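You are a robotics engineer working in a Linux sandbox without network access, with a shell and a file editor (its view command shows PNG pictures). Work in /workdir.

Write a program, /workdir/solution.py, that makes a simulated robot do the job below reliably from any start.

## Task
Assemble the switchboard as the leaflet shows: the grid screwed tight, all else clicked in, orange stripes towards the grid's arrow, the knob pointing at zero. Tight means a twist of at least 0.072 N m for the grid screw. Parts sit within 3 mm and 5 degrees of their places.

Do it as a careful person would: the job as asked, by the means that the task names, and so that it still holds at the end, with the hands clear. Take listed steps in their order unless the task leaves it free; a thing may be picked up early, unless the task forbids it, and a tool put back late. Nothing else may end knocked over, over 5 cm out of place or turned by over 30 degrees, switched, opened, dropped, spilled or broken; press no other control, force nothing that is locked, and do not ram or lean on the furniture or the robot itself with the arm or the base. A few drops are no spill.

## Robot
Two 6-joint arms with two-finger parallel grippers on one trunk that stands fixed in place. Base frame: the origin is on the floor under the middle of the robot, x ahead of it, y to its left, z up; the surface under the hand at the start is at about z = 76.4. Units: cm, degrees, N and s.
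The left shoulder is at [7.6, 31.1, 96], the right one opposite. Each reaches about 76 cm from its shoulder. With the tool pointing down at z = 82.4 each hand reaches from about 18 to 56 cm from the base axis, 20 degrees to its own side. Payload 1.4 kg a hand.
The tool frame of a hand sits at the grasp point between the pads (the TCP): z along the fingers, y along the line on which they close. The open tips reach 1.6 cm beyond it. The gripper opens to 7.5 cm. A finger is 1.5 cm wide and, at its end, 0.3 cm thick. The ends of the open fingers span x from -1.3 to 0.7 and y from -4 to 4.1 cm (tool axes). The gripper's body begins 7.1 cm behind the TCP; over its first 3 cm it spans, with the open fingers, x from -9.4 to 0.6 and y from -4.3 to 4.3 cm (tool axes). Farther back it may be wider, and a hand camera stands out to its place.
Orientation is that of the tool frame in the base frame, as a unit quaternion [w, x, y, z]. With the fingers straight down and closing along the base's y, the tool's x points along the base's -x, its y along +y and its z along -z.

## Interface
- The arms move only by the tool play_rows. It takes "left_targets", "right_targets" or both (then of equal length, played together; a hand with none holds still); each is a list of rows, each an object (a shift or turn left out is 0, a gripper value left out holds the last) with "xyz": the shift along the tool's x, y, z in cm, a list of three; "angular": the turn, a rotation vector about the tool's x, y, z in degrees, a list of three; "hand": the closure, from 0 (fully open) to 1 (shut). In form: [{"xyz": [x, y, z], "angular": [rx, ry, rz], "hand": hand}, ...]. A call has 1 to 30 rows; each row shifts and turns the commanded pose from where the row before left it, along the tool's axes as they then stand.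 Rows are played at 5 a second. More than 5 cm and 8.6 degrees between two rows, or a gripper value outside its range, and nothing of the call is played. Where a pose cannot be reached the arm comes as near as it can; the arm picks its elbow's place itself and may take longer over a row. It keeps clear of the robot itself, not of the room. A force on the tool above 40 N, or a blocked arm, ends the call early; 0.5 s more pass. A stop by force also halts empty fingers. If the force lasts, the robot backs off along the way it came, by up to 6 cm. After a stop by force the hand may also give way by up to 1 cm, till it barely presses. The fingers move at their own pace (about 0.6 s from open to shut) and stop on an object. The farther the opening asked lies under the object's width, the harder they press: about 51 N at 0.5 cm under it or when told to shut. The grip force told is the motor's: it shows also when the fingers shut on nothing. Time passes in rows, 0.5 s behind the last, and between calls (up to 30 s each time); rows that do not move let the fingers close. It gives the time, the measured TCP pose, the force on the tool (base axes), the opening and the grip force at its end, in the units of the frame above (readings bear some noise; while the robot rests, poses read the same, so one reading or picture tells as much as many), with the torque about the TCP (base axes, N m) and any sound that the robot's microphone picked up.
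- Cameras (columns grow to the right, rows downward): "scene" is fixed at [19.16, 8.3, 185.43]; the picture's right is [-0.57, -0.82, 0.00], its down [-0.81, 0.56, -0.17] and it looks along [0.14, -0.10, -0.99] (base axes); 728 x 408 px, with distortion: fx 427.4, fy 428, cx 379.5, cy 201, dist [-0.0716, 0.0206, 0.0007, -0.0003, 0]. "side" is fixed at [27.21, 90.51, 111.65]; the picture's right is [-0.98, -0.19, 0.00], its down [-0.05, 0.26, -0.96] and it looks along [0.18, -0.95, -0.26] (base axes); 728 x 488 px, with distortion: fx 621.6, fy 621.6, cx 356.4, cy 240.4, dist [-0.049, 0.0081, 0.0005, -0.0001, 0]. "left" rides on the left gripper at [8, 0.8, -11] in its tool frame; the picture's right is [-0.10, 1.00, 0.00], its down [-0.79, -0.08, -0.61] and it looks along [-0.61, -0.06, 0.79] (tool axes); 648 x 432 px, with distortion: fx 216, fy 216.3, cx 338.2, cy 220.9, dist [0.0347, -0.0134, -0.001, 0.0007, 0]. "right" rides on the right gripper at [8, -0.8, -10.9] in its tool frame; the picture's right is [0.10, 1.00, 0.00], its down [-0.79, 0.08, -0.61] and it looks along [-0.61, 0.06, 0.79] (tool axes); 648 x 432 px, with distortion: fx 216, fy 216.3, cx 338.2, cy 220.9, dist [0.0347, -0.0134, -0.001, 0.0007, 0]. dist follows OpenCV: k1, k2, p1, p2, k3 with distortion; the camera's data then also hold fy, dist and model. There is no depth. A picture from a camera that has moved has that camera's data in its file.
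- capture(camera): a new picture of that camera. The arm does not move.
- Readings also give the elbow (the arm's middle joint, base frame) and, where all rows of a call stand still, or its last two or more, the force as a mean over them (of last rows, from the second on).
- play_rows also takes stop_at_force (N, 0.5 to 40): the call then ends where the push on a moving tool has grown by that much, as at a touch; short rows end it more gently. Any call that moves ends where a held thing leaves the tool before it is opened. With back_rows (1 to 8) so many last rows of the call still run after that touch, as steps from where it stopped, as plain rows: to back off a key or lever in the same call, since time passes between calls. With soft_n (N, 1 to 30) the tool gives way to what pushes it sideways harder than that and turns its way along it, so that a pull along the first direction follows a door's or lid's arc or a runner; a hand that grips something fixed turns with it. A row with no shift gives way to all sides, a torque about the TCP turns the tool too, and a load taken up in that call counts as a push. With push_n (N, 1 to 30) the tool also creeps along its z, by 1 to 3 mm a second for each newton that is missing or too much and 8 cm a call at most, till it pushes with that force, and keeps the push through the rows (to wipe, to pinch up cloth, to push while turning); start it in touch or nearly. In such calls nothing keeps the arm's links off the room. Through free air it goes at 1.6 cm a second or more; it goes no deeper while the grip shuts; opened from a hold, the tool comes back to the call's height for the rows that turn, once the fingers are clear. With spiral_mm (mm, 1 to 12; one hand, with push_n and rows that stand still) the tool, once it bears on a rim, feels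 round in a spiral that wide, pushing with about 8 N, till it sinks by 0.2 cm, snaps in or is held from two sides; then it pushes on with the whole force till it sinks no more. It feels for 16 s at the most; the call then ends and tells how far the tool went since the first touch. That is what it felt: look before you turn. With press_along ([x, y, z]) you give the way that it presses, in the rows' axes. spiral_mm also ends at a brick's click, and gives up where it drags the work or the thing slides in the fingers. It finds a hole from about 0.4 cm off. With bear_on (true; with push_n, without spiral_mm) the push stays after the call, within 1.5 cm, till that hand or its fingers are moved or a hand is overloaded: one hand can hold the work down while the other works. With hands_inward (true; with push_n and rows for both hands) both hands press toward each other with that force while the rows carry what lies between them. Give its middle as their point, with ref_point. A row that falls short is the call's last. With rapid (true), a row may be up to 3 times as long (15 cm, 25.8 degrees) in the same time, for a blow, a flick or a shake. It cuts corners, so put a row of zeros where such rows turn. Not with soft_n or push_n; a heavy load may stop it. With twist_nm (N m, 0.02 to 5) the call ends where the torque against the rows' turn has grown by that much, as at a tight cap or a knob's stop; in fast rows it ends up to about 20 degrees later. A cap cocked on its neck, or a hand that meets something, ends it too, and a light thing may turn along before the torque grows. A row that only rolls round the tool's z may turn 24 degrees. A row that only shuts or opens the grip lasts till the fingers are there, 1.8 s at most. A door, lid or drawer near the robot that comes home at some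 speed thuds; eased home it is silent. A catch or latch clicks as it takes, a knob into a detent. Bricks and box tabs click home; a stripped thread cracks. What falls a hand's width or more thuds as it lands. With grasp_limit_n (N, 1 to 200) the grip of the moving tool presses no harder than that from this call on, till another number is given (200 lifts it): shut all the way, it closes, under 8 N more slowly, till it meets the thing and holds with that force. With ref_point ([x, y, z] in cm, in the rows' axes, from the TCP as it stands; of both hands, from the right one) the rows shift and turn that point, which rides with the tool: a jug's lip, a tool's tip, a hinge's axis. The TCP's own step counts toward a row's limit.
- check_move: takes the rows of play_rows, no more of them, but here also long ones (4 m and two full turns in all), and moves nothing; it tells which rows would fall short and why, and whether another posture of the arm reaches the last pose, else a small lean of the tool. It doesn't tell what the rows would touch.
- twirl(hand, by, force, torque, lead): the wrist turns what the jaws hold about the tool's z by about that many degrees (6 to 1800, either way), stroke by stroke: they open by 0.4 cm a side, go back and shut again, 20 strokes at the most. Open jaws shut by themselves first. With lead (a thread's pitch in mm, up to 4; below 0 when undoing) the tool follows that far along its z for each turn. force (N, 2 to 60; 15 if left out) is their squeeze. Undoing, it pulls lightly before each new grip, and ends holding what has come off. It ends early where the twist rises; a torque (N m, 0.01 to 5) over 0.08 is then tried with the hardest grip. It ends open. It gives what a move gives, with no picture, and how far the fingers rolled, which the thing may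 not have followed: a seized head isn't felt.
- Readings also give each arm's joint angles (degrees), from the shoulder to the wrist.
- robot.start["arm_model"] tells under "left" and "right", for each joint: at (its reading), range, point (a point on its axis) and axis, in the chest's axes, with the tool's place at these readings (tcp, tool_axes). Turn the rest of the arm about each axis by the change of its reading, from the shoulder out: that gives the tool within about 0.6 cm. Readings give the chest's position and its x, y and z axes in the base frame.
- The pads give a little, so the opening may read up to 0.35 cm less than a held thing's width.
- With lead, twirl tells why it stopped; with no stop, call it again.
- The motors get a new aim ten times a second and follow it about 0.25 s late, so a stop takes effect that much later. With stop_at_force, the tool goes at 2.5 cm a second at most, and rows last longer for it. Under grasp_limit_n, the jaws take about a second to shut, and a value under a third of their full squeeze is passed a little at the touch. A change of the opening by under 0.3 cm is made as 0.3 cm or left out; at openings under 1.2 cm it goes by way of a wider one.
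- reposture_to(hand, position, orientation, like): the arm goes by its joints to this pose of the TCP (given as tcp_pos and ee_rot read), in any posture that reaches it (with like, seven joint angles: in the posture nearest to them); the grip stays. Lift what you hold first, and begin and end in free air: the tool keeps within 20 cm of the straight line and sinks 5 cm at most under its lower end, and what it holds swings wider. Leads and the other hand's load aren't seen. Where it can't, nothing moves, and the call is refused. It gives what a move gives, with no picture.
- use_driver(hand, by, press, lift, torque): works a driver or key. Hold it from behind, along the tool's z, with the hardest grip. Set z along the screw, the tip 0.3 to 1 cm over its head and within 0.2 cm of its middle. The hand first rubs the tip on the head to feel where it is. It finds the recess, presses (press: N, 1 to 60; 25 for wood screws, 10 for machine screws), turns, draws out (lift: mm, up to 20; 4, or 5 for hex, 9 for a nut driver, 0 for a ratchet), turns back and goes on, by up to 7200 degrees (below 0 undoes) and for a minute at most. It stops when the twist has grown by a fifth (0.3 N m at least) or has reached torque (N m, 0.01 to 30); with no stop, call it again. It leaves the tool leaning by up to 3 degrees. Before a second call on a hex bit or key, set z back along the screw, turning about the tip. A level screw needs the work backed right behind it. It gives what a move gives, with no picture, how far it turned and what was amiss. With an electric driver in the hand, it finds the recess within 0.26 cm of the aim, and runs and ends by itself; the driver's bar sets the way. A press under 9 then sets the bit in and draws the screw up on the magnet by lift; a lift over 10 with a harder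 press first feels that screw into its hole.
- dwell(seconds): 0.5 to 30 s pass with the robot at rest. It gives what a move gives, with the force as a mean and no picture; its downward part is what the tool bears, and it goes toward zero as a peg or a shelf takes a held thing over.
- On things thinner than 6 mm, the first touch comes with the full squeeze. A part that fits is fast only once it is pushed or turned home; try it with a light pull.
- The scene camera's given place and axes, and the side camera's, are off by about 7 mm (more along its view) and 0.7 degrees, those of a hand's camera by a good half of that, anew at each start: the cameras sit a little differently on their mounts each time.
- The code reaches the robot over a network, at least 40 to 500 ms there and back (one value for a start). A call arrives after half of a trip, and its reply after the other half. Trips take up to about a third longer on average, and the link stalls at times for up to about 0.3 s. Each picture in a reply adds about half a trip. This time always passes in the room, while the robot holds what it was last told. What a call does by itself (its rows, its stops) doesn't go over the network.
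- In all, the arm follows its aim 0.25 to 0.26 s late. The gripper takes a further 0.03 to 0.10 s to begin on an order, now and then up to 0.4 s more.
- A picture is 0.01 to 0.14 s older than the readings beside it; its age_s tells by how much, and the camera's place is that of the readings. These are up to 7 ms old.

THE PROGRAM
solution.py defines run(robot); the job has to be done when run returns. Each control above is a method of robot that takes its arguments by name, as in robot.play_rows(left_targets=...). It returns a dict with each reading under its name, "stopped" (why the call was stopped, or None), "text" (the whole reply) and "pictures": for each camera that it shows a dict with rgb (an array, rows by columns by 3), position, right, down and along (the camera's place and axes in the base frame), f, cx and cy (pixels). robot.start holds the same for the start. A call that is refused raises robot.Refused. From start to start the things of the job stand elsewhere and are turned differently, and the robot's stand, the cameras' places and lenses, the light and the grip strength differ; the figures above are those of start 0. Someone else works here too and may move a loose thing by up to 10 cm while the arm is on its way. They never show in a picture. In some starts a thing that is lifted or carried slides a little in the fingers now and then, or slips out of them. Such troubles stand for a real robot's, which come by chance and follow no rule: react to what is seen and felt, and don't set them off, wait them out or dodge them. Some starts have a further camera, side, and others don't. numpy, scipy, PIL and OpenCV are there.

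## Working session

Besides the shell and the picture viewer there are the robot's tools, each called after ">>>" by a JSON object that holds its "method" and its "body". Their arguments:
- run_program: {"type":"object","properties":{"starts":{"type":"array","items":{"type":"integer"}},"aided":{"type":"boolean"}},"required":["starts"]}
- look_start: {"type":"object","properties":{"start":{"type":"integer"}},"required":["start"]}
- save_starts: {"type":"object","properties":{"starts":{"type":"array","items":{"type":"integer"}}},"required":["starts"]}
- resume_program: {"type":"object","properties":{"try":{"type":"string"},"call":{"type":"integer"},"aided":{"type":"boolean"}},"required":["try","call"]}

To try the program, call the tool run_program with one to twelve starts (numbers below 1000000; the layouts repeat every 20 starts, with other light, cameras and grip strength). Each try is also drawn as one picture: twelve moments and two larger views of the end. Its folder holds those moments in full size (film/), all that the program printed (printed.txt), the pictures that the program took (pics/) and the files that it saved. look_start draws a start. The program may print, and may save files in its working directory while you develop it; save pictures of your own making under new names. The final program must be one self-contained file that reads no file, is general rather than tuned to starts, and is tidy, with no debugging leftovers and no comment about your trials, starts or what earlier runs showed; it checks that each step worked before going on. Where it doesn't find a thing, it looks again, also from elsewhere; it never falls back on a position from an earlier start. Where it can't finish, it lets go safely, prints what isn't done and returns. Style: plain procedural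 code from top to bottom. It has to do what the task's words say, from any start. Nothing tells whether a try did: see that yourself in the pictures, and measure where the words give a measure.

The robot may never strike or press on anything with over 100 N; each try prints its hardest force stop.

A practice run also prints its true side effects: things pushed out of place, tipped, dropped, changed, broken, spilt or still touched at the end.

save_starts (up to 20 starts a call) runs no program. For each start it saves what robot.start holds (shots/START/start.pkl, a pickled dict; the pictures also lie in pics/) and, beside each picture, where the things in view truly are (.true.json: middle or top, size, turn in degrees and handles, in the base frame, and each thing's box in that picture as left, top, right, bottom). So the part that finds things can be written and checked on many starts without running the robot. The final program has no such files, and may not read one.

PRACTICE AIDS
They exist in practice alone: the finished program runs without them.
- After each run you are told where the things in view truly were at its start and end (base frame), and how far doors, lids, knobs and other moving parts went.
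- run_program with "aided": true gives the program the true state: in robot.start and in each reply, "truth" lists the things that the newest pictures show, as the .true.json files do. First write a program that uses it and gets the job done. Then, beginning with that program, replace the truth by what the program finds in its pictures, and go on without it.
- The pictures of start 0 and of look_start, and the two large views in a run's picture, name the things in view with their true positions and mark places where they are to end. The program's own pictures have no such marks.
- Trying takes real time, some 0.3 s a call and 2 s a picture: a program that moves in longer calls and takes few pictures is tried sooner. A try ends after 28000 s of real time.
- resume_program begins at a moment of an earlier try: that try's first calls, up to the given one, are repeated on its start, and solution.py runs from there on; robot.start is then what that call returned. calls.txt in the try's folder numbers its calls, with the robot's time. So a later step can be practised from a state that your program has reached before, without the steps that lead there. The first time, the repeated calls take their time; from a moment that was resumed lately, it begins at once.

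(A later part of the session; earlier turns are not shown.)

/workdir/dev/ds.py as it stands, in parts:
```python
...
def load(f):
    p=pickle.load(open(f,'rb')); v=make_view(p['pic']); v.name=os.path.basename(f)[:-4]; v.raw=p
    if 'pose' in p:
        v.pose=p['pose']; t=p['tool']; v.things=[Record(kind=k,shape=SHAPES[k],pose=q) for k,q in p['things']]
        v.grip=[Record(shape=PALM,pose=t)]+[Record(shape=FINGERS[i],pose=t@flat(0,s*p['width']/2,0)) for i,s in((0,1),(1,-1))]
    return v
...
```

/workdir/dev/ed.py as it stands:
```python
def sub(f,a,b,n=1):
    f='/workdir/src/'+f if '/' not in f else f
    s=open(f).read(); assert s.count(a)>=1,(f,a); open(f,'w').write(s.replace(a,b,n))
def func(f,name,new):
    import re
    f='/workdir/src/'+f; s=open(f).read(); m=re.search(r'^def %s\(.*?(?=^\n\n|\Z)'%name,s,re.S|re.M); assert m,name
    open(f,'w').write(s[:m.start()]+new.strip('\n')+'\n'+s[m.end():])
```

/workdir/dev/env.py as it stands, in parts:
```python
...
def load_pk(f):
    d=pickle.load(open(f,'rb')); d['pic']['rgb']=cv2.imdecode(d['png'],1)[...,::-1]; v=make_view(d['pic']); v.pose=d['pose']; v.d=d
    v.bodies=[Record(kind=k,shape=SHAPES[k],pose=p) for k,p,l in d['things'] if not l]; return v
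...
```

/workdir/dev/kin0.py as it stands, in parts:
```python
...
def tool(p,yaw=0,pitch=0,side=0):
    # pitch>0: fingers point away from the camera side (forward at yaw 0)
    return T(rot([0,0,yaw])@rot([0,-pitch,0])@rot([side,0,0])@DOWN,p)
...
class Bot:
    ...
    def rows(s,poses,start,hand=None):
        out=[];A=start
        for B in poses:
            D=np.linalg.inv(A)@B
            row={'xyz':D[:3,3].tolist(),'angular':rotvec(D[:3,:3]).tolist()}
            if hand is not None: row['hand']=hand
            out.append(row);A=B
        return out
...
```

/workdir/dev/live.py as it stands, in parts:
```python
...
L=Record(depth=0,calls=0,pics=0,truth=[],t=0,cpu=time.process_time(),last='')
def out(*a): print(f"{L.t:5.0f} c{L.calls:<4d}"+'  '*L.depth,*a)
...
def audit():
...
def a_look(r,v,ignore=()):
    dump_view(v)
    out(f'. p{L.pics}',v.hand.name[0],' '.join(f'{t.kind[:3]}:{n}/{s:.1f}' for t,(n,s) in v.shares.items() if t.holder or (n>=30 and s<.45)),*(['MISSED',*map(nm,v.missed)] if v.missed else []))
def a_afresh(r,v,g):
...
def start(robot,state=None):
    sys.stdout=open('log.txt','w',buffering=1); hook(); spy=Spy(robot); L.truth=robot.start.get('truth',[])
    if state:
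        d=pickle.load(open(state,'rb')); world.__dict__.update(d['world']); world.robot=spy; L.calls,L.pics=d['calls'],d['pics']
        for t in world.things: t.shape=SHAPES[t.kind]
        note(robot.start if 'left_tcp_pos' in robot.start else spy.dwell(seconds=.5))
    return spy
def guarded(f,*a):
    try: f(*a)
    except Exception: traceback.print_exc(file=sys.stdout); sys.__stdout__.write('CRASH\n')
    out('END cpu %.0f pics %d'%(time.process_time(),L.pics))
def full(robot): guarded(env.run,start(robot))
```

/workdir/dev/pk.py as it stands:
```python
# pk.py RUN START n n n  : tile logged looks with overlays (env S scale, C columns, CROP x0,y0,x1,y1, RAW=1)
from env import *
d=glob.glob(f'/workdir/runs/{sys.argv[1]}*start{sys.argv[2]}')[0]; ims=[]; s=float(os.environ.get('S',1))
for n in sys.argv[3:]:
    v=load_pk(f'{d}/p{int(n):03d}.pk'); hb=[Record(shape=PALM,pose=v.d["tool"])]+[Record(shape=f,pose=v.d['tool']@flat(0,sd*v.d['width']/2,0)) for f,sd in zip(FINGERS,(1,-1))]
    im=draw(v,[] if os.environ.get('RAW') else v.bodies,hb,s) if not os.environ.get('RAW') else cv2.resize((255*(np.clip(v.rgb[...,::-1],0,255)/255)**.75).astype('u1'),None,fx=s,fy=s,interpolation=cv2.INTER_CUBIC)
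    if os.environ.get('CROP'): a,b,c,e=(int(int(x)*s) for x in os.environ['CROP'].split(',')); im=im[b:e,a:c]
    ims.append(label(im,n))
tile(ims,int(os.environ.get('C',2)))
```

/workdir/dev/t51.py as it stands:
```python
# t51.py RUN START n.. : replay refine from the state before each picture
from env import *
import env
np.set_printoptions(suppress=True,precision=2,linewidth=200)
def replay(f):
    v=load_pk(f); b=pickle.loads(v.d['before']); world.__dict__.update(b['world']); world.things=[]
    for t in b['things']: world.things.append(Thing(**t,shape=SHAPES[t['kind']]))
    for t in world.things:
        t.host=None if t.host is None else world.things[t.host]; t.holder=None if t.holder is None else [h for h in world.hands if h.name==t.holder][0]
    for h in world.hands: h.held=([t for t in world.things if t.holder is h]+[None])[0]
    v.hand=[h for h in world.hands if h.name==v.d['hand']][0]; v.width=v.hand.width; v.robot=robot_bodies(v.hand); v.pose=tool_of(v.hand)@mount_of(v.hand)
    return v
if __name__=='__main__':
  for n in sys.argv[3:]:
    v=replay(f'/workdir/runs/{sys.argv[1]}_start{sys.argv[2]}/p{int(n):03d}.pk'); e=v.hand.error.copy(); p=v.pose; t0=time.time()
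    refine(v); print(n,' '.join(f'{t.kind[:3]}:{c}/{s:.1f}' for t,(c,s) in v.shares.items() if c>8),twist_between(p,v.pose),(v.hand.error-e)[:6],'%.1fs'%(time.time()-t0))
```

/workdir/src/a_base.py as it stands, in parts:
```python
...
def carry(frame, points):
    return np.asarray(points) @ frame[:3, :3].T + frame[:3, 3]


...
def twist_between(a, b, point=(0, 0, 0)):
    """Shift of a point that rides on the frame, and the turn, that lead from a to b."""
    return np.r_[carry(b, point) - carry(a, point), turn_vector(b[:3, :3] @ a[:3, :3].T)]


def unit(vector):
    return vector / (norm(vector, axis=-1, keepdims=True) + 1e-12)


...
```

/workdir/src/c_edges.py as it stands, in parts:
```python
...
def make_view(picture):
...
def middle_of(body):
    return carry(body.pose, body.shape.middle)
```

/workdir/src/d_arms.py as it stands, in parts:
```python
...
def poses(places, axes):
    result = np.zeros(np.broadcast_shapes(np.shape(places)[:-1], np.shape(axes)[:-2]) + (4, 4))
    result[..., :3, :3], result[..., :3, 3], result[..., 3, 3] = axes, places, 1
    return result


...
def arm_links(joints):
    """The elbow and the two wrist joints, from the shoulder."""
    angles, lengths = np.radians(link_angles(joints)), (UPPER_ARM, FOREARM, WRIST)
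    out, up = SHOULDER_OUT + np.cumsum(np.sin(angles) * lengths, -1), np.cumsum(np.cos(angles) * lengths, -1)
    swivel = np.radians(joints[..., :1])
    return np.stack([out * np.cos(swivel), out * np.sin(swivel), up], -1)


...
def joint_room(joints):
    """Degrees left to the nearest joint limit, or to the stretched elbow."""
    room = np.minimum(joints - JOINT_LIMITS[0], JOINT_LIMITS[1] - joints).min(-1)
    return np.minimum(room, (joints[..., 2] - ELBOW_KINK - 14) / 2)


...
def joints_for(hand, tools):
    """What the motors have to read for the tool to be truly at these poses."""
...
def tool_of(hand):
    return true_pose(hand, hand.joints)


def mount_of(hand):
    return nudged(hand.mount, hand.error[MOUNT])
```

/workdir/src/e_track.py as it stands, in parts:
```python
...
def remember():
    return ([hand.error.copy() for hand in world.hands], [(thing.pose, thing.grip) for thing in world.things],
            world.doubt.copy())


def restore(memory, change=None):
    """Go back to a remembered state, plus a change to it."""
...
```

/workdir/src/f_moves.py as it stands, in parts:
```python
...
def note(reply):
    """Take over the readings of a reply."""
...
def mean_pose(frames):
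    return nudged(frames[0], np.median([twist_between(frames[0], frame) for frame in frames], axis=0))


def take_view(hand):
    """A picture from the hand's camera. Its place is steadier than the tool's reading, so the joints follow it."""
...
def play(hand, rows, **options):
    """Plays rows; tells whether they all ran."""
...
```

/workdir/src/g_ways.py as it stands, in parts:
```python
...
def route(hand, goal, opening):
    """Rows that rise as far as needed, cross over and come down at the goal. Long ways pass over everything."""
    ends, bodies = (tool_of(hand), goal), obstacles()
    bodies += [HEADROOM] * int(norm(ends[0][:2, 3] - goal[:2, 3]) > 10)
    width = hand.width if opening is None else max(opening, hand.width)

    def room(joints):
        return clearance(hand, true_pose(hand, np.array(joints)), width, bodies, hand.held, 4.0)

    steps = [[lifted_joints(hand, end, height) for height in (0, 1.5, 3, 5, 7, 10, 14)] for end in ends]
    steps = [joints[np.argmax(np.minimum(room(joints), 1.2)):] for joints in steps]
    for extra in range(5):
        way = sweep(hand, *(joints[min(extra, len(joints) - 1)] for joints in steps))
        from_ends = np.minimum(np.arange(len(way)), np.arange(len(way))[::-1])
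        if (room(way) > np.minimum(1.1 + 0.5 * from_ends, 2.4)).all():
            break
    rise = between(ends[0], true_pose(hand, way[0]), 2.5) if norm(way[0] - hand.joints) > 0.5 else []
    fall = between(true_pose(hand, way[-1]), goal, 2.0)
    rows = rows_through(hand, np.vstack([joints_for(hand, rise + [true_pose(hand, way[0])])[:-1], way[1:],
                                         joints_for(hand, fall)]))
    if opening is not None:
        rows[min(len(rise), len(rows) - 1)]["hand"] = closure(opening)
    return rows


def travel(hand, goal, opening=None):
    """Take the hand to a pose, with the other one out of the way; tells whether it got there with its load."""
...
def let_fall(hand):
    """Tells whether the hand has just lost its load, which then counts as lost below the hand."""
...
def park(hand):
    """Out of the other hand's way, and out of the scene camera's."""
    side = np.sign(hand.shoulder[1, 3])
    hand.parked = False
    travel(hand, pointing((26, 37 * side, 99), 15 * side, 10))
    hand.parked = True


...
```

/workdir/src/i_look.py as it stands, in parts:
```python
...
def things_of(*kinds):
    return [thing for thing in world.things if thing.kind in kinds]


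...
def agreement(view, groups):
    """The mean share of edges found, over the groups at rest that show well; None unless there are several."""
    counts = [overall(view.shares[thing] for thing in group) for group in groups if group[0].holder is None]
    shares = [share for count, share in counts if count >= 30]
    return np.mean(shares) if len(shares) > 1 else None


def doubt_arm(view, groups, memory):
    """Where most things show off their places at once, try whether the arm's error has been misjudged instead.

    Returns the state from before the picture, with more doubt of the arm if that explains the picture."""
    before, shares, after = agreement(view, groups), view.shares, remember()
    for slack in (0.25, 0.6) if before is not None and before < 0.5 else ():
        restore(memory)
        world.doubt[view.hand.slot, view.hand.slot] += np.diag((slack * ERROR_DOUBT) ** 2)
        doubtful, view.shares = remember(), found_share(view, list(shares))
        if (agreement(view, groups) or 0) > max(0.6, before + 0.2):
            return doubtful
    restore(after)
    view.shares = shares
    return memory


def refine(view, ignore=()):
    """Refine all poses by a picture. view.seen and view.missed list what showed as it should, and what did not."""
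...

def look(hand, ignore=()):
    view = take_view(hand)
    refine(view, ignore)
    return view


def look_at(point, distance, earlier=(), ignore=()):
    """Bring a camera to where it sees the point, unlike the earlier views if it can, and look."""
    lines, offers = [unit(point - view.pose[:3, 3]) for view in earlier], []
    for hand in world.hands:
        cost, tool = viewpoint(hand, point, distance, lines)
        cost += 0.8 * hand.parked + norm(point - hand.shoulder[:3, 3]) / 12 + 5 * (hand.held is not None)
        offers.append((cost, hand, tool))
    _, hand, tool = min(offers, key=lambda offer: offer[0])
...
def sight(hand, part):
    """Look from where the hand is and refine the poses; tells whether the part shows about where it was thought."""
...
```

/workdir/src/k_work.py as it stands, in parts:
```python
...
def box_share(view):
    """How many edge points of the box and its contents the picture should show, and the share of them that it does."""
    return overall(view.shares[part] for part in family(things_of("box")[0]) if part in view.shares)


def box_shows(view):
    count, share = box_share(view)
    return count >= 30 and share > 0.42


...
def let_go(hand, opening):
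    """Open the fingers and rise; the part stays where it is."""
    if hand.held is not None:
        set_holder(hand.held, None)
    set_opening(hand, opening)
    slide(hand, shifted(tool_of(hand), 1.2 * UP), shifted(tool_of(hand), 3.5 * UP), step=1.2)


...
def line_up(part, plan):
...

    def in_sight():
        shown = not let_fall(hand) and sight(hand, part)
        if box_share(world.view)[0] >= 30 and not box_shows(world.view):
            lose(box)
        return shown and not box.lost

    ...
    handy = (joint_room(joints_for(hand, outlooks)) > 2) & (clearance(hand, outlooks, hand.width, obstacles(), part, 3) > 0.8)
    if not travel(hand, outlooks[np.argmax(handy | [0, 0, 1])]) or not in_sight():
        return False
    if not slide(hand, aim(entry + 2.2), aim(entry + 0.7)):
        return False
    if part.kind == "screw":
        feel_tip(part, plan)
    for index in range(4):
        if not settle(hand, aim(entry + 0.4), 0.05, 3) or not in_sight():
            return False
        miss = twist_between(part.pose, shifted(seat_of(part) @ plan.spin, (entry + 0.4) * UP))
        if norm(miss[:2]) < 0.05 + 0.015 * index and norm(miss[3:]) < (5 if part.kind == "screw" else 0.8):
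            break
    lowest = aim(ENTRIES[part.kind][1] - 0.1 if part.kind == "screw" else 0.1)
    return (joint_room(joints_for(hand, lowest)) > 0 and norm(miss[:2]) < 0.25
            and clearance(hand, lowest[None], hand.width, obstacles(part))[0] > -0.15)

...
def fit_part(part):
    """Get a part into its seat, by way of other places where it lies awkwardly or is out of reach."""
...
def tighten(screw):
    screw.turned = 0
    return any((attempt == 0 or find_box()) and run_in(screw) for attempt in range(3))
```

```bash
cd /workdir/dev; cat > t53.py <<'E'
from env import *
np.set_printoptions(suppress=True,precision=1,linewidth=200)
for d in sys.argv[1:]:
  R=[]; last={}
  for f in sorted(glob.glob(f'/workdir/runs/{d}/p*.pk'))[8:]:
    p=pickle.load(open(f,'rb')); b=pickle.loads(p['before']); h=[h for h in b['world']['hands'] if h.name==p['hand']][0]
    t=twist_between(tool_of(h)@mount_of(h),p['pose']); R.append((norm(t[:3]),norm(t[3:]))); miss=sum(n>=30 and s<.4 for k,hh,n,s in p['shares'])
    if R[-1][0]>.4 or R[-1][1]>.9 or miss>1 or (d=='033_start9' and 39<int(f[-6:-3])<45): print(d,f[-7:-3],h.name[0],t,'miss',miss,'q',h.joints,'dq',h.joints-last.get(h.name,h.joints))
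    last[h.name]=h.joints
  print(d,len(R),np.percentile(R,[50,90],axis=0).ravel().round(2).tolist())
E
python t53.py 033_start9 033_start0 033_start15 033_start19 034_start1 034_start4 030_start3
```

```text
033_start9 p022 l [ 0.2  0.   0.1  0.8 -0.8 -0. ] miss 0 q [-66.3  37.7  74.7  63.2 -29.3  94. ] dq [0. 0. 0. 0. 0. 0.]
033_start9 p040 l [-0. -0.  0. -0.  0.  0.] miss 4 q [-41.3  57.1  45.1  70.8   5.2  47.8] dq [-34.7  -8.5  11.1  -5.5  -0.7 -34.6]
033_start9 p041 l [ 0.1 -0.1 -0.   0.1 -0.3  0.1] miss 0 q [-6.5 64.5 37.  75.1  6.2 82.7] dq [34.8  7.4 -8.1  4.3  1.  34.9]
033_start9 p042 l [ 0.1 -0.1  0.  -0.  -0.1 -0.2] miss 3 q [-54.3  43.4  67.3  69.5 -28.1  84.4] dq [-47.8 -21.1  30.3  -5.5 -34.4   1.8]
033_start9 p043 l [0.  0.1 0.  0.2 0.2 0.2] miss 1 q [-40.   43.5  59.5  73.5  -5.2  99.2] dq [14.3  0.1 -7.8  4.  22.9 14.7]
033_start9 p044 l [ 0.1  0.1 -0.   0.1 -0.1  0.1] miss 0 q [-65.2  38.6  81.3  65.3 -33.  107.1] dq [-25.2  -4.9  21.8  -8.3 -27.8   7.9]
033_start9 69 [0.1, 0.14, 0.2, 0.29]
033_start0 p047 l [ 0.1 -0.   0.  -0.  -0.1  0.1] miss 2 q [-15.5  40.8  66.5  66.1 -17.6 106. ] dq [ -7.9 -26.6  32.3 -14.5  -5.   22.2]
033_start0 50 [0.09, 0.11, 0.18, 0.29]
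033_start15 31 [0.08, 0.14, 0.21, 0.36]
033_start19 p022 l [-0.3  0.2  0.2 -0.3 -0.3  0.2] miss 0 q [-67.8  31.8  72.2  79.1  -3.8  52.4] dq [0. 0. 0. 0. 0. 0.]
033_start19 26 [0.09, 0.18, 0.23, 0.38]
034_start1 p021 r [-0.2 -0.2 -0.2 -0.5 -1.1  0.3] miss 0 q [10.5 31.  76.4 75.8 -1.  29.8] dq [0. 0. 0. 0. 0. 0.]
034_start1 8 [0.12, 0.19, 0.32, 0.61]
034_start4 9 [0.09, 0.2, 0.14, 0.35]
030_start3 p199 r [ 0.   0.   0.   0.2 -0.1 -0. ] miss 5 q [  6.9  35.3 102.2  55.7 -26.6  60.8] dq [-34.5  28.7 -25.6  45.7 -18.8  44.3]
030_start3 p200 r [ 0.   0.  -0.  -0.1  0.2  0.1] miss 4 q [ 19.8  22.8 110.4  48.2  -5.6  77. ] dq [ 12.9 -12.5   8.3  -7.5  21.   16.2]
030_start3 p201 r [-0.  -0.2 -0.   0.1  0.1 -0.1] miss 5 q [ 34.8  20.5 113.1  48.   -5.9 -93.8] dq [  15.    -2.2    2.6   -0.1   -0.3 -170.8]
030_start3 p202 r [-0.  -0.  -0.   0.1  0.1 -0. ] miss 7 q [ 35.9  22.6 116.3  42.   -4.8 -93.4] dq [ 1.1  2.1  3.2 -6.   1.1  0.5]
030_start3 p203 r [ 0.  -0.  -0.   0.1  0.  -0. ] miss 5 q [ 36.   20.  113.8  46.9  -4.6 -92.9] dq [ 0.2 -2.6 -2.5  4.9  0.2  0.5]
030_start3 p204 r [ 0.   0.1 -0.  -0.1  0.   0.1] miss 8 q [35.  61.7 35.9 77.9  3.5 30.9] dq [ -1.   41.6 -77.9  31.    8.1 123.8]
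030_start3 102 [0.06, 0.1, 0.12, 0.18]
```

```bash
cd /workdir/dev; python - <<'E'
from env import *
np.set_printoptions(suppress=True,precision=2,linewidth=200)
for n in range(38,46):
    p=pickle.load(open(f'/workdir/runs/033_start9/p{n:03d}.pk','rb')); b=pickle.loads(p['before']); h=[h for h in b['world']['hands'] if h.name==p['hand']][0]
    print(n,p['pic']['age_s'],twist_between(mean_pose(h.mounts),h.mounts[-1]),h.force,p['tool'][:3,3], (h.shoulder[:3,3]+arm_links(h.joints)).round(0).tolist())
E
ls ../runs/033_start9/pics | sed -n 78,86p; ls ../runs/033_start9/film; S=0.8 python pk.py 033 9 40 52
```

```text
38 0.04 [ 0.08 -0.15  0.11  0.36  0.06 -0.1 ] [ 2.6  0.1 -0.7] [57.89 26.83 81.87] [[32.0, 27.0, 107.0], [57.0, 24.0, 106.0], [57.0, 24.0, 99.0]]
39 0.037 [ 0.05 -0.05  0.    0.14  0.01 -0.  ] [-2.2  0.4 -0.3] [58.07 26.9  84.48] [[32.0, 27.0, 107.0], [57.0, 24.0, 109.0], [57.0, 24.0, 101.0]]
40 0.043 [ 0.01 -0.02  0.04 -0.03 -0.02  0.03] [ 1.7 -2.3  1. ] [44.59 -0.4  86.48] [[24.0, 14.0, 110.0], [43.0, -3.0, 111.0], [44.0, -3.0, 104.0]]
41 0.03 [ 0.04 -0.03 -0.02 -0.02 -0.06  0.02] [ 2.8 -0.1 -1.1] [57.88 26.84 84.07] [[32.0, 27.0, 107.0], [57.0, 24.0, 108.0], [57.0, 24.0, 101.0]]
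42 0.052 [-0.04 -0.04 -0.01  0.12  0.03 -0.01] [ 0.  -1.6 -0.5] [42.16  1.18 92.03] [[18.0, 14.0, 115.0], [32.0, -7.0, 112.0], [32.0, -7.0, 105.0]]
43 0.024 [-0.05 -0.    0.07  0.21  0.01  0.03] [ 1.4 -1.6 -0.3] [46.41  4.76 92.  ] [[21.0, 17.0, 115.0], [41.0, 1.0, 116.0], [41.0, 1.0, 108.0]]
44 0.046 [-0.02  0.    0.01  0.18 -0.12  0.05] [ 0.2  0.  -0.3] [36.02 -2.22 90.29] [[14.0, 13.0, 117.0], [24.0, -9.0, 110.0], [24.0, -8.0, 102.0]]
45 0.053 [ 0.04 -0.04 -0.01  0.03  0.   -0.  ] [-0.2  0.6 -0.7] [39.55  4.14 91.07] [[17.0, 17.0, 117.0], [34.0, -2.0, 114.0], [34.0, -3.0, 106.0]]
088_left.png
090_left.json
090_left.png
095_left.json
095_left.png
098_left.json
098_left.png
104_left.json
104_left.png
00_0s.png
01_16s.png
02_33s.png
03_56s.png
04_108s.png
05_140s.png
06_197s.png
07_234s.png
08_280s.png
09_329s.png
10_393s.png
11_460s.png
```

View /workdir/v/t.png

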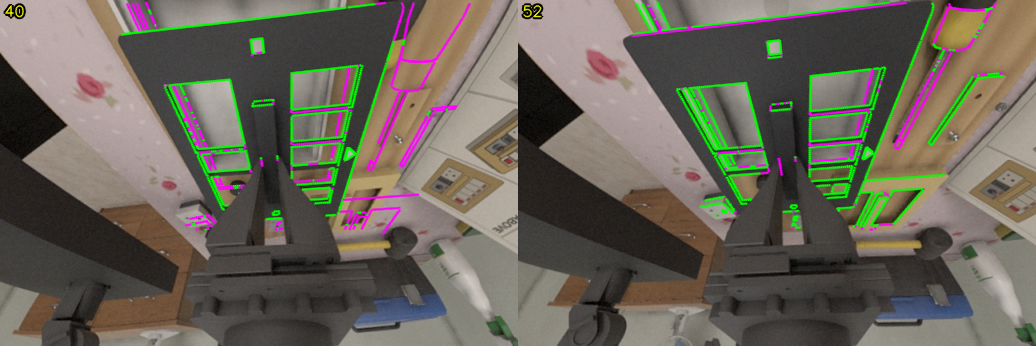

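```bash
cd /workdir/dev; python - <<'E'
from env import *
np.set_printoptions(suppress=True,precision=2,linewidth=200)
for n in (39,40,41,42,43,44,52):
    p=pickle.load(open(f'/workdir/runs/033_start9/p{n:03d}.pk','rb')); b=pickle.loads(p['before']); h=[h for h in b['world']['hands'] if h.name==p['hand']][0]
    v=make_view(p['pic']|dict(rgb=np.zeros((2,2,3))))
    print(n,twist_between(v.pose,tool_of(h)@mount_of(h)),h.joints.round(0),[(t['name'][:8],t['centre']) for t in p['truth'] if t['name'] in('module grid','surface box')],[ (k,carry(q,SHAPES[k].middle).round(1).tolist()) for k,q,l in p['things'][1:3]])
E
grep -h "^time\|joint angles" ../runs/033_start9/printed.txt | head -3; python - <<'E'
import json
j=json.load(open('/workdir/runs/033_start9/pics/088_left.json')); print({k:v for k,v in j.items() if k not in('dist',)})
E
```

```text
39 [ 0.14  0.45  0.02  0.01  1.44 -0.07] [-7. 66. 34. 76.  6. 82.] [('surface ', [44.5, 2.0, 79.1]), ('module g', [58.1, 26.5, 82.5])] [('box', [44.7, 2.1, 79.4]), ('grid', [58.1, 26.8, 82.8])]
40 [ 0.49  0.67  0.14  2.09  0.48 -0.02] [-41.  57.  45.  71.   5.  48.] [('surface ', [44.5, 2.0, 79.1]), ('module g', [45.8, -1.5, 86.2])] [('box', [44.7, 2.1, 79.4]), ('grid', [44.6, -0.5, 84.8])]
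41 [ 0.14  0.46  0.02  0.07  1.36 -0.07] [-7. 64. 37. 75.  6. 83.] [('surface ', [44.5, 2.0, 79.1]), ('module g', [58.2, 26.7, 82.7])] [('box', [44.7, 2.1, 79.4]), ('grid', [57.9, 26.8, 82.4])]
42 [ 0.75  0.18 -0.11  2.41  0.47 -0.13] [-54.  43.  67.  70. -28.  84.] [('surface ', [44.5, 2.0, 79.1]), ('module g', [58.0, 26.6, 78.8])] [('box', [44.7, 2.1, 79.4]), ('grid', [57.0, 27.2, 79.1])]
43 [ 0.58  0.33 -0.11  1.71  0.79 -0.2 ] [-40.  43.  59.  74.  -5.  99.] [('surface ', [44.5, 2.0, 79.1]), ('module g', [58.0, 26.6, 78.8])] [('box', [44.7, 2.1, 79.4]), ('grid', [57.1, 27.1, 79.1])]
44 [ 0.9   0.07 -0.49  2.74  0.16 -0.03] [-65.  39.  81.  65. -33. 107.] [('surface ', [44.5, 2.0, 79.1]), ('module g', [58.0, 26.6, 78.8])] [('box', [44.7, 2.1, 79.4]), ('grid', [57.9, 26.8, 79.1])]
52 [0.51 0.75 0.09 2.21 0.44 0.07] [-42.  56.  47.  66.  10.  47.] [('surface ', [44.5, 2.0, 79.1]), ('module g', [44.4, -3.1, 84.5])] [('box', [44.6, 2.1, 79.4]), ('grid', [44.5, -2.9, 84.8])]
{'position': [56.73, 25.05, 104.78], 'right': [0.8263, -0.5628, 0.0188], 'down': [-0.5337, -0.7722, 0.3447], 'along': [-0.1795, -0.2949, -0.9385], 'f': 216.0, 'cx': 338.2, 'cy': 220.9, 'fy': 216.3, 'model': 'radial', 'age_s': 0.034}
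```

```bash
cd /workdir; grep -n "said" runs/033_start9/log.txt | cut -c1-150 | head; head -c 1200 runs/033_start9/printed.txt; python - <<'E'
import json,glob
for n in (86,88,90,97,98,99):
    for f in glob.glob(f'/workdir/runs/033_start9/pics/{n:03d}*.json'):
        if 'true' not in f: j=json.load(open(f)); print(f[-14:],j['position'],j['age_s'])
E
grep -h "said" runs/0[23]*/log.txt | sed 's/.*said: //; s/[0-9.-]\+/N/g' | cut -c1-110 | sort | uniq -c | sort -rn | head
```

```text
116:  305 c152        said: left hand out of reach, approached as far as the arm can: row 2 (row 2: joint 4 at its end (1 is at the shoulder); short b
117:  306 c153        said: left hand out of reach, approached as far as the arm can: row 1 (row 1: joint 4 at its end (1 is at the shoulder); short b
118:  307 c154        said: left hand out of reach, approached as far as the arm can: row 1 (row 1: joint 4 at its end (1 is at the shoulder); short b
/088_left.json [56.73, 25.05, 104.78] 0.034
/090_left.json [62.5, 34.81, 102.82] 0.048
/098_left.json [58.37, 35.64, 91.72] 0.04
     21 stopped in row N (left hand): the torque grew by the amount asked
      9 left hand out of reach, approached as far as the arm can: row N (row N: joint N at its end (N is at the should
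      9 heard: snap
      2 the left tool went since the first touch: [N, N, N] | stopped in row N (left hand): it sank and bears again, o
      2 the left tool went since the first touch: [N, N, N]
      2 stopped in row N (left hand): the force on the tool passed its limit at N N (the readings are from after the s
      1 the right tool went since the first touch: [N, N, N] | stopped in row N (right hand): it sank and bears again,
      1 right hand out of reach, approached as far as the arm can: row N (row N: joint N at its end (N is at the shoul
```

```bash
cd /workdir; cat > solution.py <<'E'
import sys; sys.path.insert(0,'/workdir/dev')
from live import *
import t51
def old(hand, tool, height):
    inward = unit((hand.shoulder[:3, 3] - tool[:3, 3]) * (1, 1, 0))
    shifts = [height * (share * UP + back * inward) for share in (1, 0.7, 0.4, 0) for back in (0, 0.3, 0.6, -0.3)]
    joints = joints_for(hand, poses(tool[:3, 3] + shifts, tool[:3, :3]))
    return joints[np.argmax(joint_room(joints) > min(1, joint_room(joints[-1]) - 0.1))]
def go(spy):
    P='/workdir/runs/033_start9/'; goal=load_pk(P+'p040.pk').d['tool']
    v=t51.replay(P+'p039.pk'); world.robot=spy; h=v.hand; note(spy.dwell(seconds=.5)); home=tool_of(h); new=env.lifted_joints
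    for k in range(4):
        env.lifted_joints=old if k<3 else new
        if k==0: out(np.array([r['xyz']+r['angular'] for r in route(h,goal,None)]).round(1).tolist())
        for g in (goal,home):
            env.travel(h,g)
            for w in (0,0,.5):
                if w: note(spy.dwell(seconds=w))
                take_view(h); out(k,np.array([t['centre'] for t in L.truth if t['name']=='module grid'])-middle_of(h.held),h.joints.round(1),h.force.round())
def run(robot): guarded(go,start(robot))
E
```

```text
(no output)
```

>>> {"method": "resume_program", "body": {"try": "033_start9", "call": 86, "aided": true}}

```text
start 9: the program ran to its end; ended at 239 s after 41 calls; force stops 0; side effects: sb grid is still touched; picture: runs/035_start9/film.png
truly, at the start (base frame, cm): surface box middle [44.5, 2.0, 79.1], turned -90.0 degrees; module grid middle [58.0, 26.5, 78.8], turned -90.0 degrees; grid screw middle [67.3, -4.6, 77.2], turned -45.0 degrees; grid screw middle [63.5, -7.2, 78.1], turned -90.0 degrees; rocker switch module middle [43.0, 17.0, 79.0], turned -90.0 degrees; rocker switch module middle [43.0, 22.8, 79.0], turned -90.0 degrees; rocker switch module middle [43.0, 28.6, 79.0], turned -90.0 degrees; rocker switch module middle [43.0, 34.4, 79.0], turned -90.0 degrees; red indicator module middle [37.1, -23.6, 78.5], turned 84.0 degrees; black fuse module middle [31.2, -29.7, 78.2], turned -180.0 degrees; three-pin module middle [30.0, -20.2, 77.8], turned -80.0 degrees; fan regulator module middle [45.6, -24.6, 79.1], turned 81.0 degrees; regulator knob middle [39.8, -13.9, 78.1], turned -154.0 degrees; face plate middle [58.5, -23.5, 78.7], turned -90.0 degrees; switchboard kit board middle [50.0, 2.0, 77.2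], turned -90.0 degrees; cross screwdriver middle [57.5, 1.9, 78.8], turned -90.0 degrees
truly, at the end (base frame, cm): surface box middle [44.5, 2.0, 79.1], turned -90.0 degrees; module grid middle [58.0, 26.8, 82.6], turned -89.0 degrees; grid screw middle [67.3, -4.6, 77.2], turned -45.0 degrees; grid screw middle [63.5, -7.2, 78.1], turned -90.0 degrees; rocker switch module middle [43.0, 17.0, 79.0], turned -90.0 degrees; rocker switch module middle [43.0, 22.8, 79.0], turned -90.0 degrees; rocker switch module middle [43.0, 28.6, 79.0], turned -90.0 degrees; rocker switch module middle [43.0, 34.4, 79.0], turned -90.0 degrees; red indicator module middle [37.1, -23.6, 78.5], turned 84.0 degrees; black fuse module middle [31.2, -29.7, 78.2], turned -180.0 degrees; three-pin module middle [30.0, -20.2, 77.8], turned -80.0 degrees; fan regulator module middle [45.6, -24.6, 79.1], turned 81.0 degrees; regulator knob middle [39.8, -13.9, 78.1], turned -154.0 degrees; face plate middle [58.5, -23.5, 78.7], turned -90.0 degrees; cross screwdriver middle [57.5, 1.9, 78.8], turned -90.0 degrees; switchboard kit board middle [50.0, 2.0, 77.2], turned -90.0 degrees
```

```bash
cd /workdir; cut -c1-900 runs/035_start9/log.txt
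```

```text
  200 c1    [[1.1, -2.1, -0.5, 7.2, 1.0, 0.6], [-4.6, 0.5, -1.3, -4.0, -0.5, -0.3], [-3.9, -0.9, 0.1, -0.4, -0.1, -0.0], [-3.8, -1.2, 0.1, -0.3, -0.2, -0.0], [-3.7, -1.5, 0.1, -0.3, -0.3, -0.0], [-3.5, -1.9, 0.1, -0.2, -0.4, -0.0], [-3.4, -2.2, 0.1, -0.2, -0.5, -0.0], [-3.2, -2.4, 0.1, -0.1, -0.5, -0.0], [-2.9, -2.7, 0.1, -0.0, -0.6, -0.0], [0.2, -0.1, 1.5, 0.0, -0.0, -0.0]]
  203 c3    0 [[ 1.39 -1.29  1.83]] [-41.4  57.8  44.3  72.    5.4  47.8] [ 2. -2. -0.]
  203 c4    0 [[ 1.04 -0.96  1.23]] [-41.4  57.6  44.4  71.8   5.4  47.8] [ 2. -2. -0.]
  204 c6    0 [[ 0.01 -0.01 -0.26]] [-41.4  57.5  44.8  71.6   5.5  47.8] [ 2. -2. -1.]
  208 c8    0 [[ 0.33 -0.21  0.17]] [-6.6 63.9 36.5 74.6  6.2 82.3] [ 1.  0. -0.]
  208 c9    0 [[-0.09 -0.23 -0.34]] [-6.6 63.9 36.7 74.6  6.2 82.3] [ 1.  0. -0.]
  210 c11   0 [[-0.06 -0.23 -0.39]] [-6.6 64.  36.6 74.7  6.2 82.3] [ 1.  0. -0.]
  213 c13   1 [[ 0.2  -0.38  0.18]] [-41.2  57.5  44.6  70.8   5.4  47.7] [ 1. -0.  0.]
  213 c14   1 [[-0.16 -0.14 -0.26]] [-41.2  57.5  44.6  70.9   5.4  47.7] [ 1. -0.  0.]
  214 c16   1 [[-0.15 -0.1  -0.31]] [-41.2  57.4  44.8  71.    5.4  47.7] [ 1. -1. -0.]
  218 c18   1 [[-0.32 -0.18 -0.4 ]] [-6.7 66.8 31.6 77.7  5.9 82.3] [ 2. -1. -0.]
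  218 c19   1 [[-0.32 -0.17 -0.39]] [-6.7 66.8 31.6 77.7  5.9 82.3] [ 2. -1. -0.]
  219 c21   1 [[-0.32 -0.16 -0.39]] [-6.7 66.8 31.6 77.7  5.9 82.3] [ 2. -0. -0.]
  222 c23   2 [[ 1.55 -1.44  1.94]] [-41.2  56.9  45.5  70.5   5.2  48. ] [ 2. -2.  0.]
  222 c24   2 [[ 1.16 -1.04  1.35]] [-41.2  57.   45.4  70.5   5.2  48. ] [ 2. -2.  0.]
  224 c26   2 [[-0.05 -0.08 -0.32]] [-41.2  56.5  46.4  70.    5.2  48. ] [ 2. -2. -0.]
  227 c28   2 [[ 0.15 -0.17 -0.34]] [-6.6 66.6 32.7 77.5  5.9 82.1] [ 3. -2. -1.]
  227 c29   2 [[-0.28 -0.16 -0.48]] [-6.5 66.2 32.9 76.9  5.9 82.1] [ 3. -2. -1.]
  229 c31   2 [[-0.27 -0.14 -0.45]] [-6.6 66.  33.2 76.7  5.9 82.1] [ 3. -0. -1.]
  232 c33   3 [[-0.12 -0.03 -0.37]] [-41.4  58.   43.5  71.7   5.1  47.7] [ 2. -2. -0.]
  232 c34   3 [[-0.12 -0.04 -0.37]] [-41.4  57.9  43.5  71.7   5.1  47.8] [ 2. -2. -0.]
  234 c36   3 [[-0.11 -0.04 -0.37]] [-41.4  57.9  43.6  71.7   5.1  47.7] [ 1. -1. -0.]
  237 c38   3 [[-0.08 -0.06 -0.34]] [-6.4 63.8 37.1 74.5  6.2 82.1] [ 0.  0. -1.]
  237 c39   3 [[-0.08 -0.06 -0.34]] [-6.4 63.8 37.1 74.5  6.2 82.1] [ 0.  0. -1.]
  238 c41   3 [[-0.08 -0.16 -0.33]] [-6.4 63.8 37.1 74.5  6.2 82.1] [ 0.  0. -0.]
  238 c41   END cpu 2 pics 24
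```

```bash
cd /workdir/dev; python - <<'E'
from ed import *
sub('g_ways.py','''    if opening is not None:
        rows[min''','''    # The forearm sinks after its motor with a delay, so a way that bends the elbow ends with a pause.
    rows += [{} for _ in range(min(int((joints_for(hand, goal)[2] - way[:, 2].min()) / 7), 5))]
    if opening is not None:
        rows[min''')
sub('i_look.py','''    before, shares, after = agreement(view, groups), view.shares, remember()
    for slack in (0.25, 0.6) if before is not None and before < 0.5 else ():''','''    before, shares, after = agreement(view, groups), view.shares, remember()
    view.all_off = before is not None and before < 0.5
    for slack in (0.25, 0.6) if view.all_off else ():''')
func('i_look.py','look','''
def look(hand, ignore=()):
    """Take a picture and refine by it. If all seems off, the arm may still have been settling: look once more."""
    view = take_view(hand)
    memory = remember()
    refine(view, ignore)
    if view.all_off:
        restore(memory)
        play(hand, [{}] * 3)
        view = take_view(hand)
        refine(view, ignore)
    return view
''')
sub('/workdir/dev/live.py',"""*(['MISSED',*map(nm,v.missed)] if v.missed else []))""","""*(['MISSED',*map(nm,v.missed)] if v.missed else []),'ALL OFF'*int(v.all_off))""")
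E
S=0.8 CROP=100,0,500,200 python pk.py 033 9 53; python - <<'E'
import cv2
a=cv2.imread('/workdir/v/t.png'); cv2.imwrite('/workdir/v/t.png',cv2.resize(a[:,:320],None,fx=2.5,fy=2.5))
E
```

```text
(no output)
```

View /workdir/v/t.png

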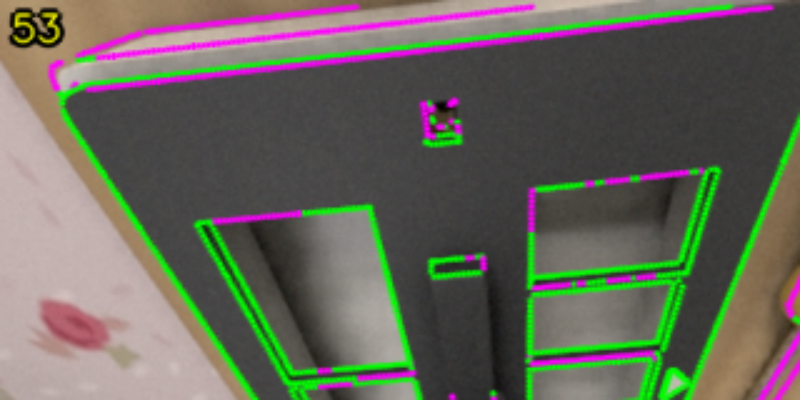

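```bash
cd /workdir/dev; python - <<'E'
from ed import *
sub('k_work.py','''    def in_sight():
        shown = not let_fall(hand) and sight(hand, part)
        if box_share(world.view)[0] >= 30 and not box_shows(world.view):''','''    def in_sight(least=30):
        shown = not let_fall(hand) and sight(hand, part)
        if box_share(world.view)[0] >= least and not box_shows(world.view):''')
sub('k_work.py','''0.05, 3) or not in_sight():''','''0.05, 3) or not in_sight(200 if aside.any() else 30):''')
sub('/workdir/dev/live.py','''def full(robot): guarded(env.run,start(robot))''','''def keep_going():
    f,t=env.fit_part,env.tighten
    def safe(g,p):
        try: g(p)
        except Exception:
            traceback.print_exc(file=sys.stdout); sys.__stdout__.write('CRASH\\n')
            for h in world.hands:
                if h.held: env.let_go(h,3)
        return True
    env.fit_part=lambda p: safe(f,p) and (p.kind!='grid' or p.host is not None); env.tighten=lambda s: s.host is None or safe(t,s)
def full(robot):
    spy=start(robot); keep_going(); guarded(env.run,spy)
def rest(robot,state):
    """resume from a '<call><kind>.state' and do all that is left"""
    spy=start(robot,state); keep_going()
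    def go():
        S=things_of('screw'); order=[things_of('grid')[0],*S,*sorted(things_of('rocker'),key=lambda p:-p.seat[1,3]),*[things_of(k)[0] for k in('fuse','indicator','socket','regulator','knob','plate')]]
        for p in order:
            if p.host is None: env.fit_part(p)
            if p is S[1] and 'rocker' not in state and ('screw' in state or 'grid' in state or 'tighten' in state): [env.tighten(s) for s in S]
        for h in world.hands: env.park(h)
        env.look_at(middle_of(world.things[1]),24); audit()
    guarded(go)''')
E
cat > ../solution.py <<'E'
import sys; sys.path.insert(0,'/workdir/dev')
from live import *
def run(robot): full(robot)
E
python -c "import live; print('ok')"; python t51.py 033 9 41
```

```text
ok
41 boa:67/0.7 gri:629/0.9 roc:70/0.7 roc:106/0.7 roc:76/0.8 roc:95/0.7 [ 0.08 -0.12 -0.02  0.06 -0.33  0.1 ] [-0.01 -0.03  0.11 -0.11 -0.    0.  ] 1.3s
```

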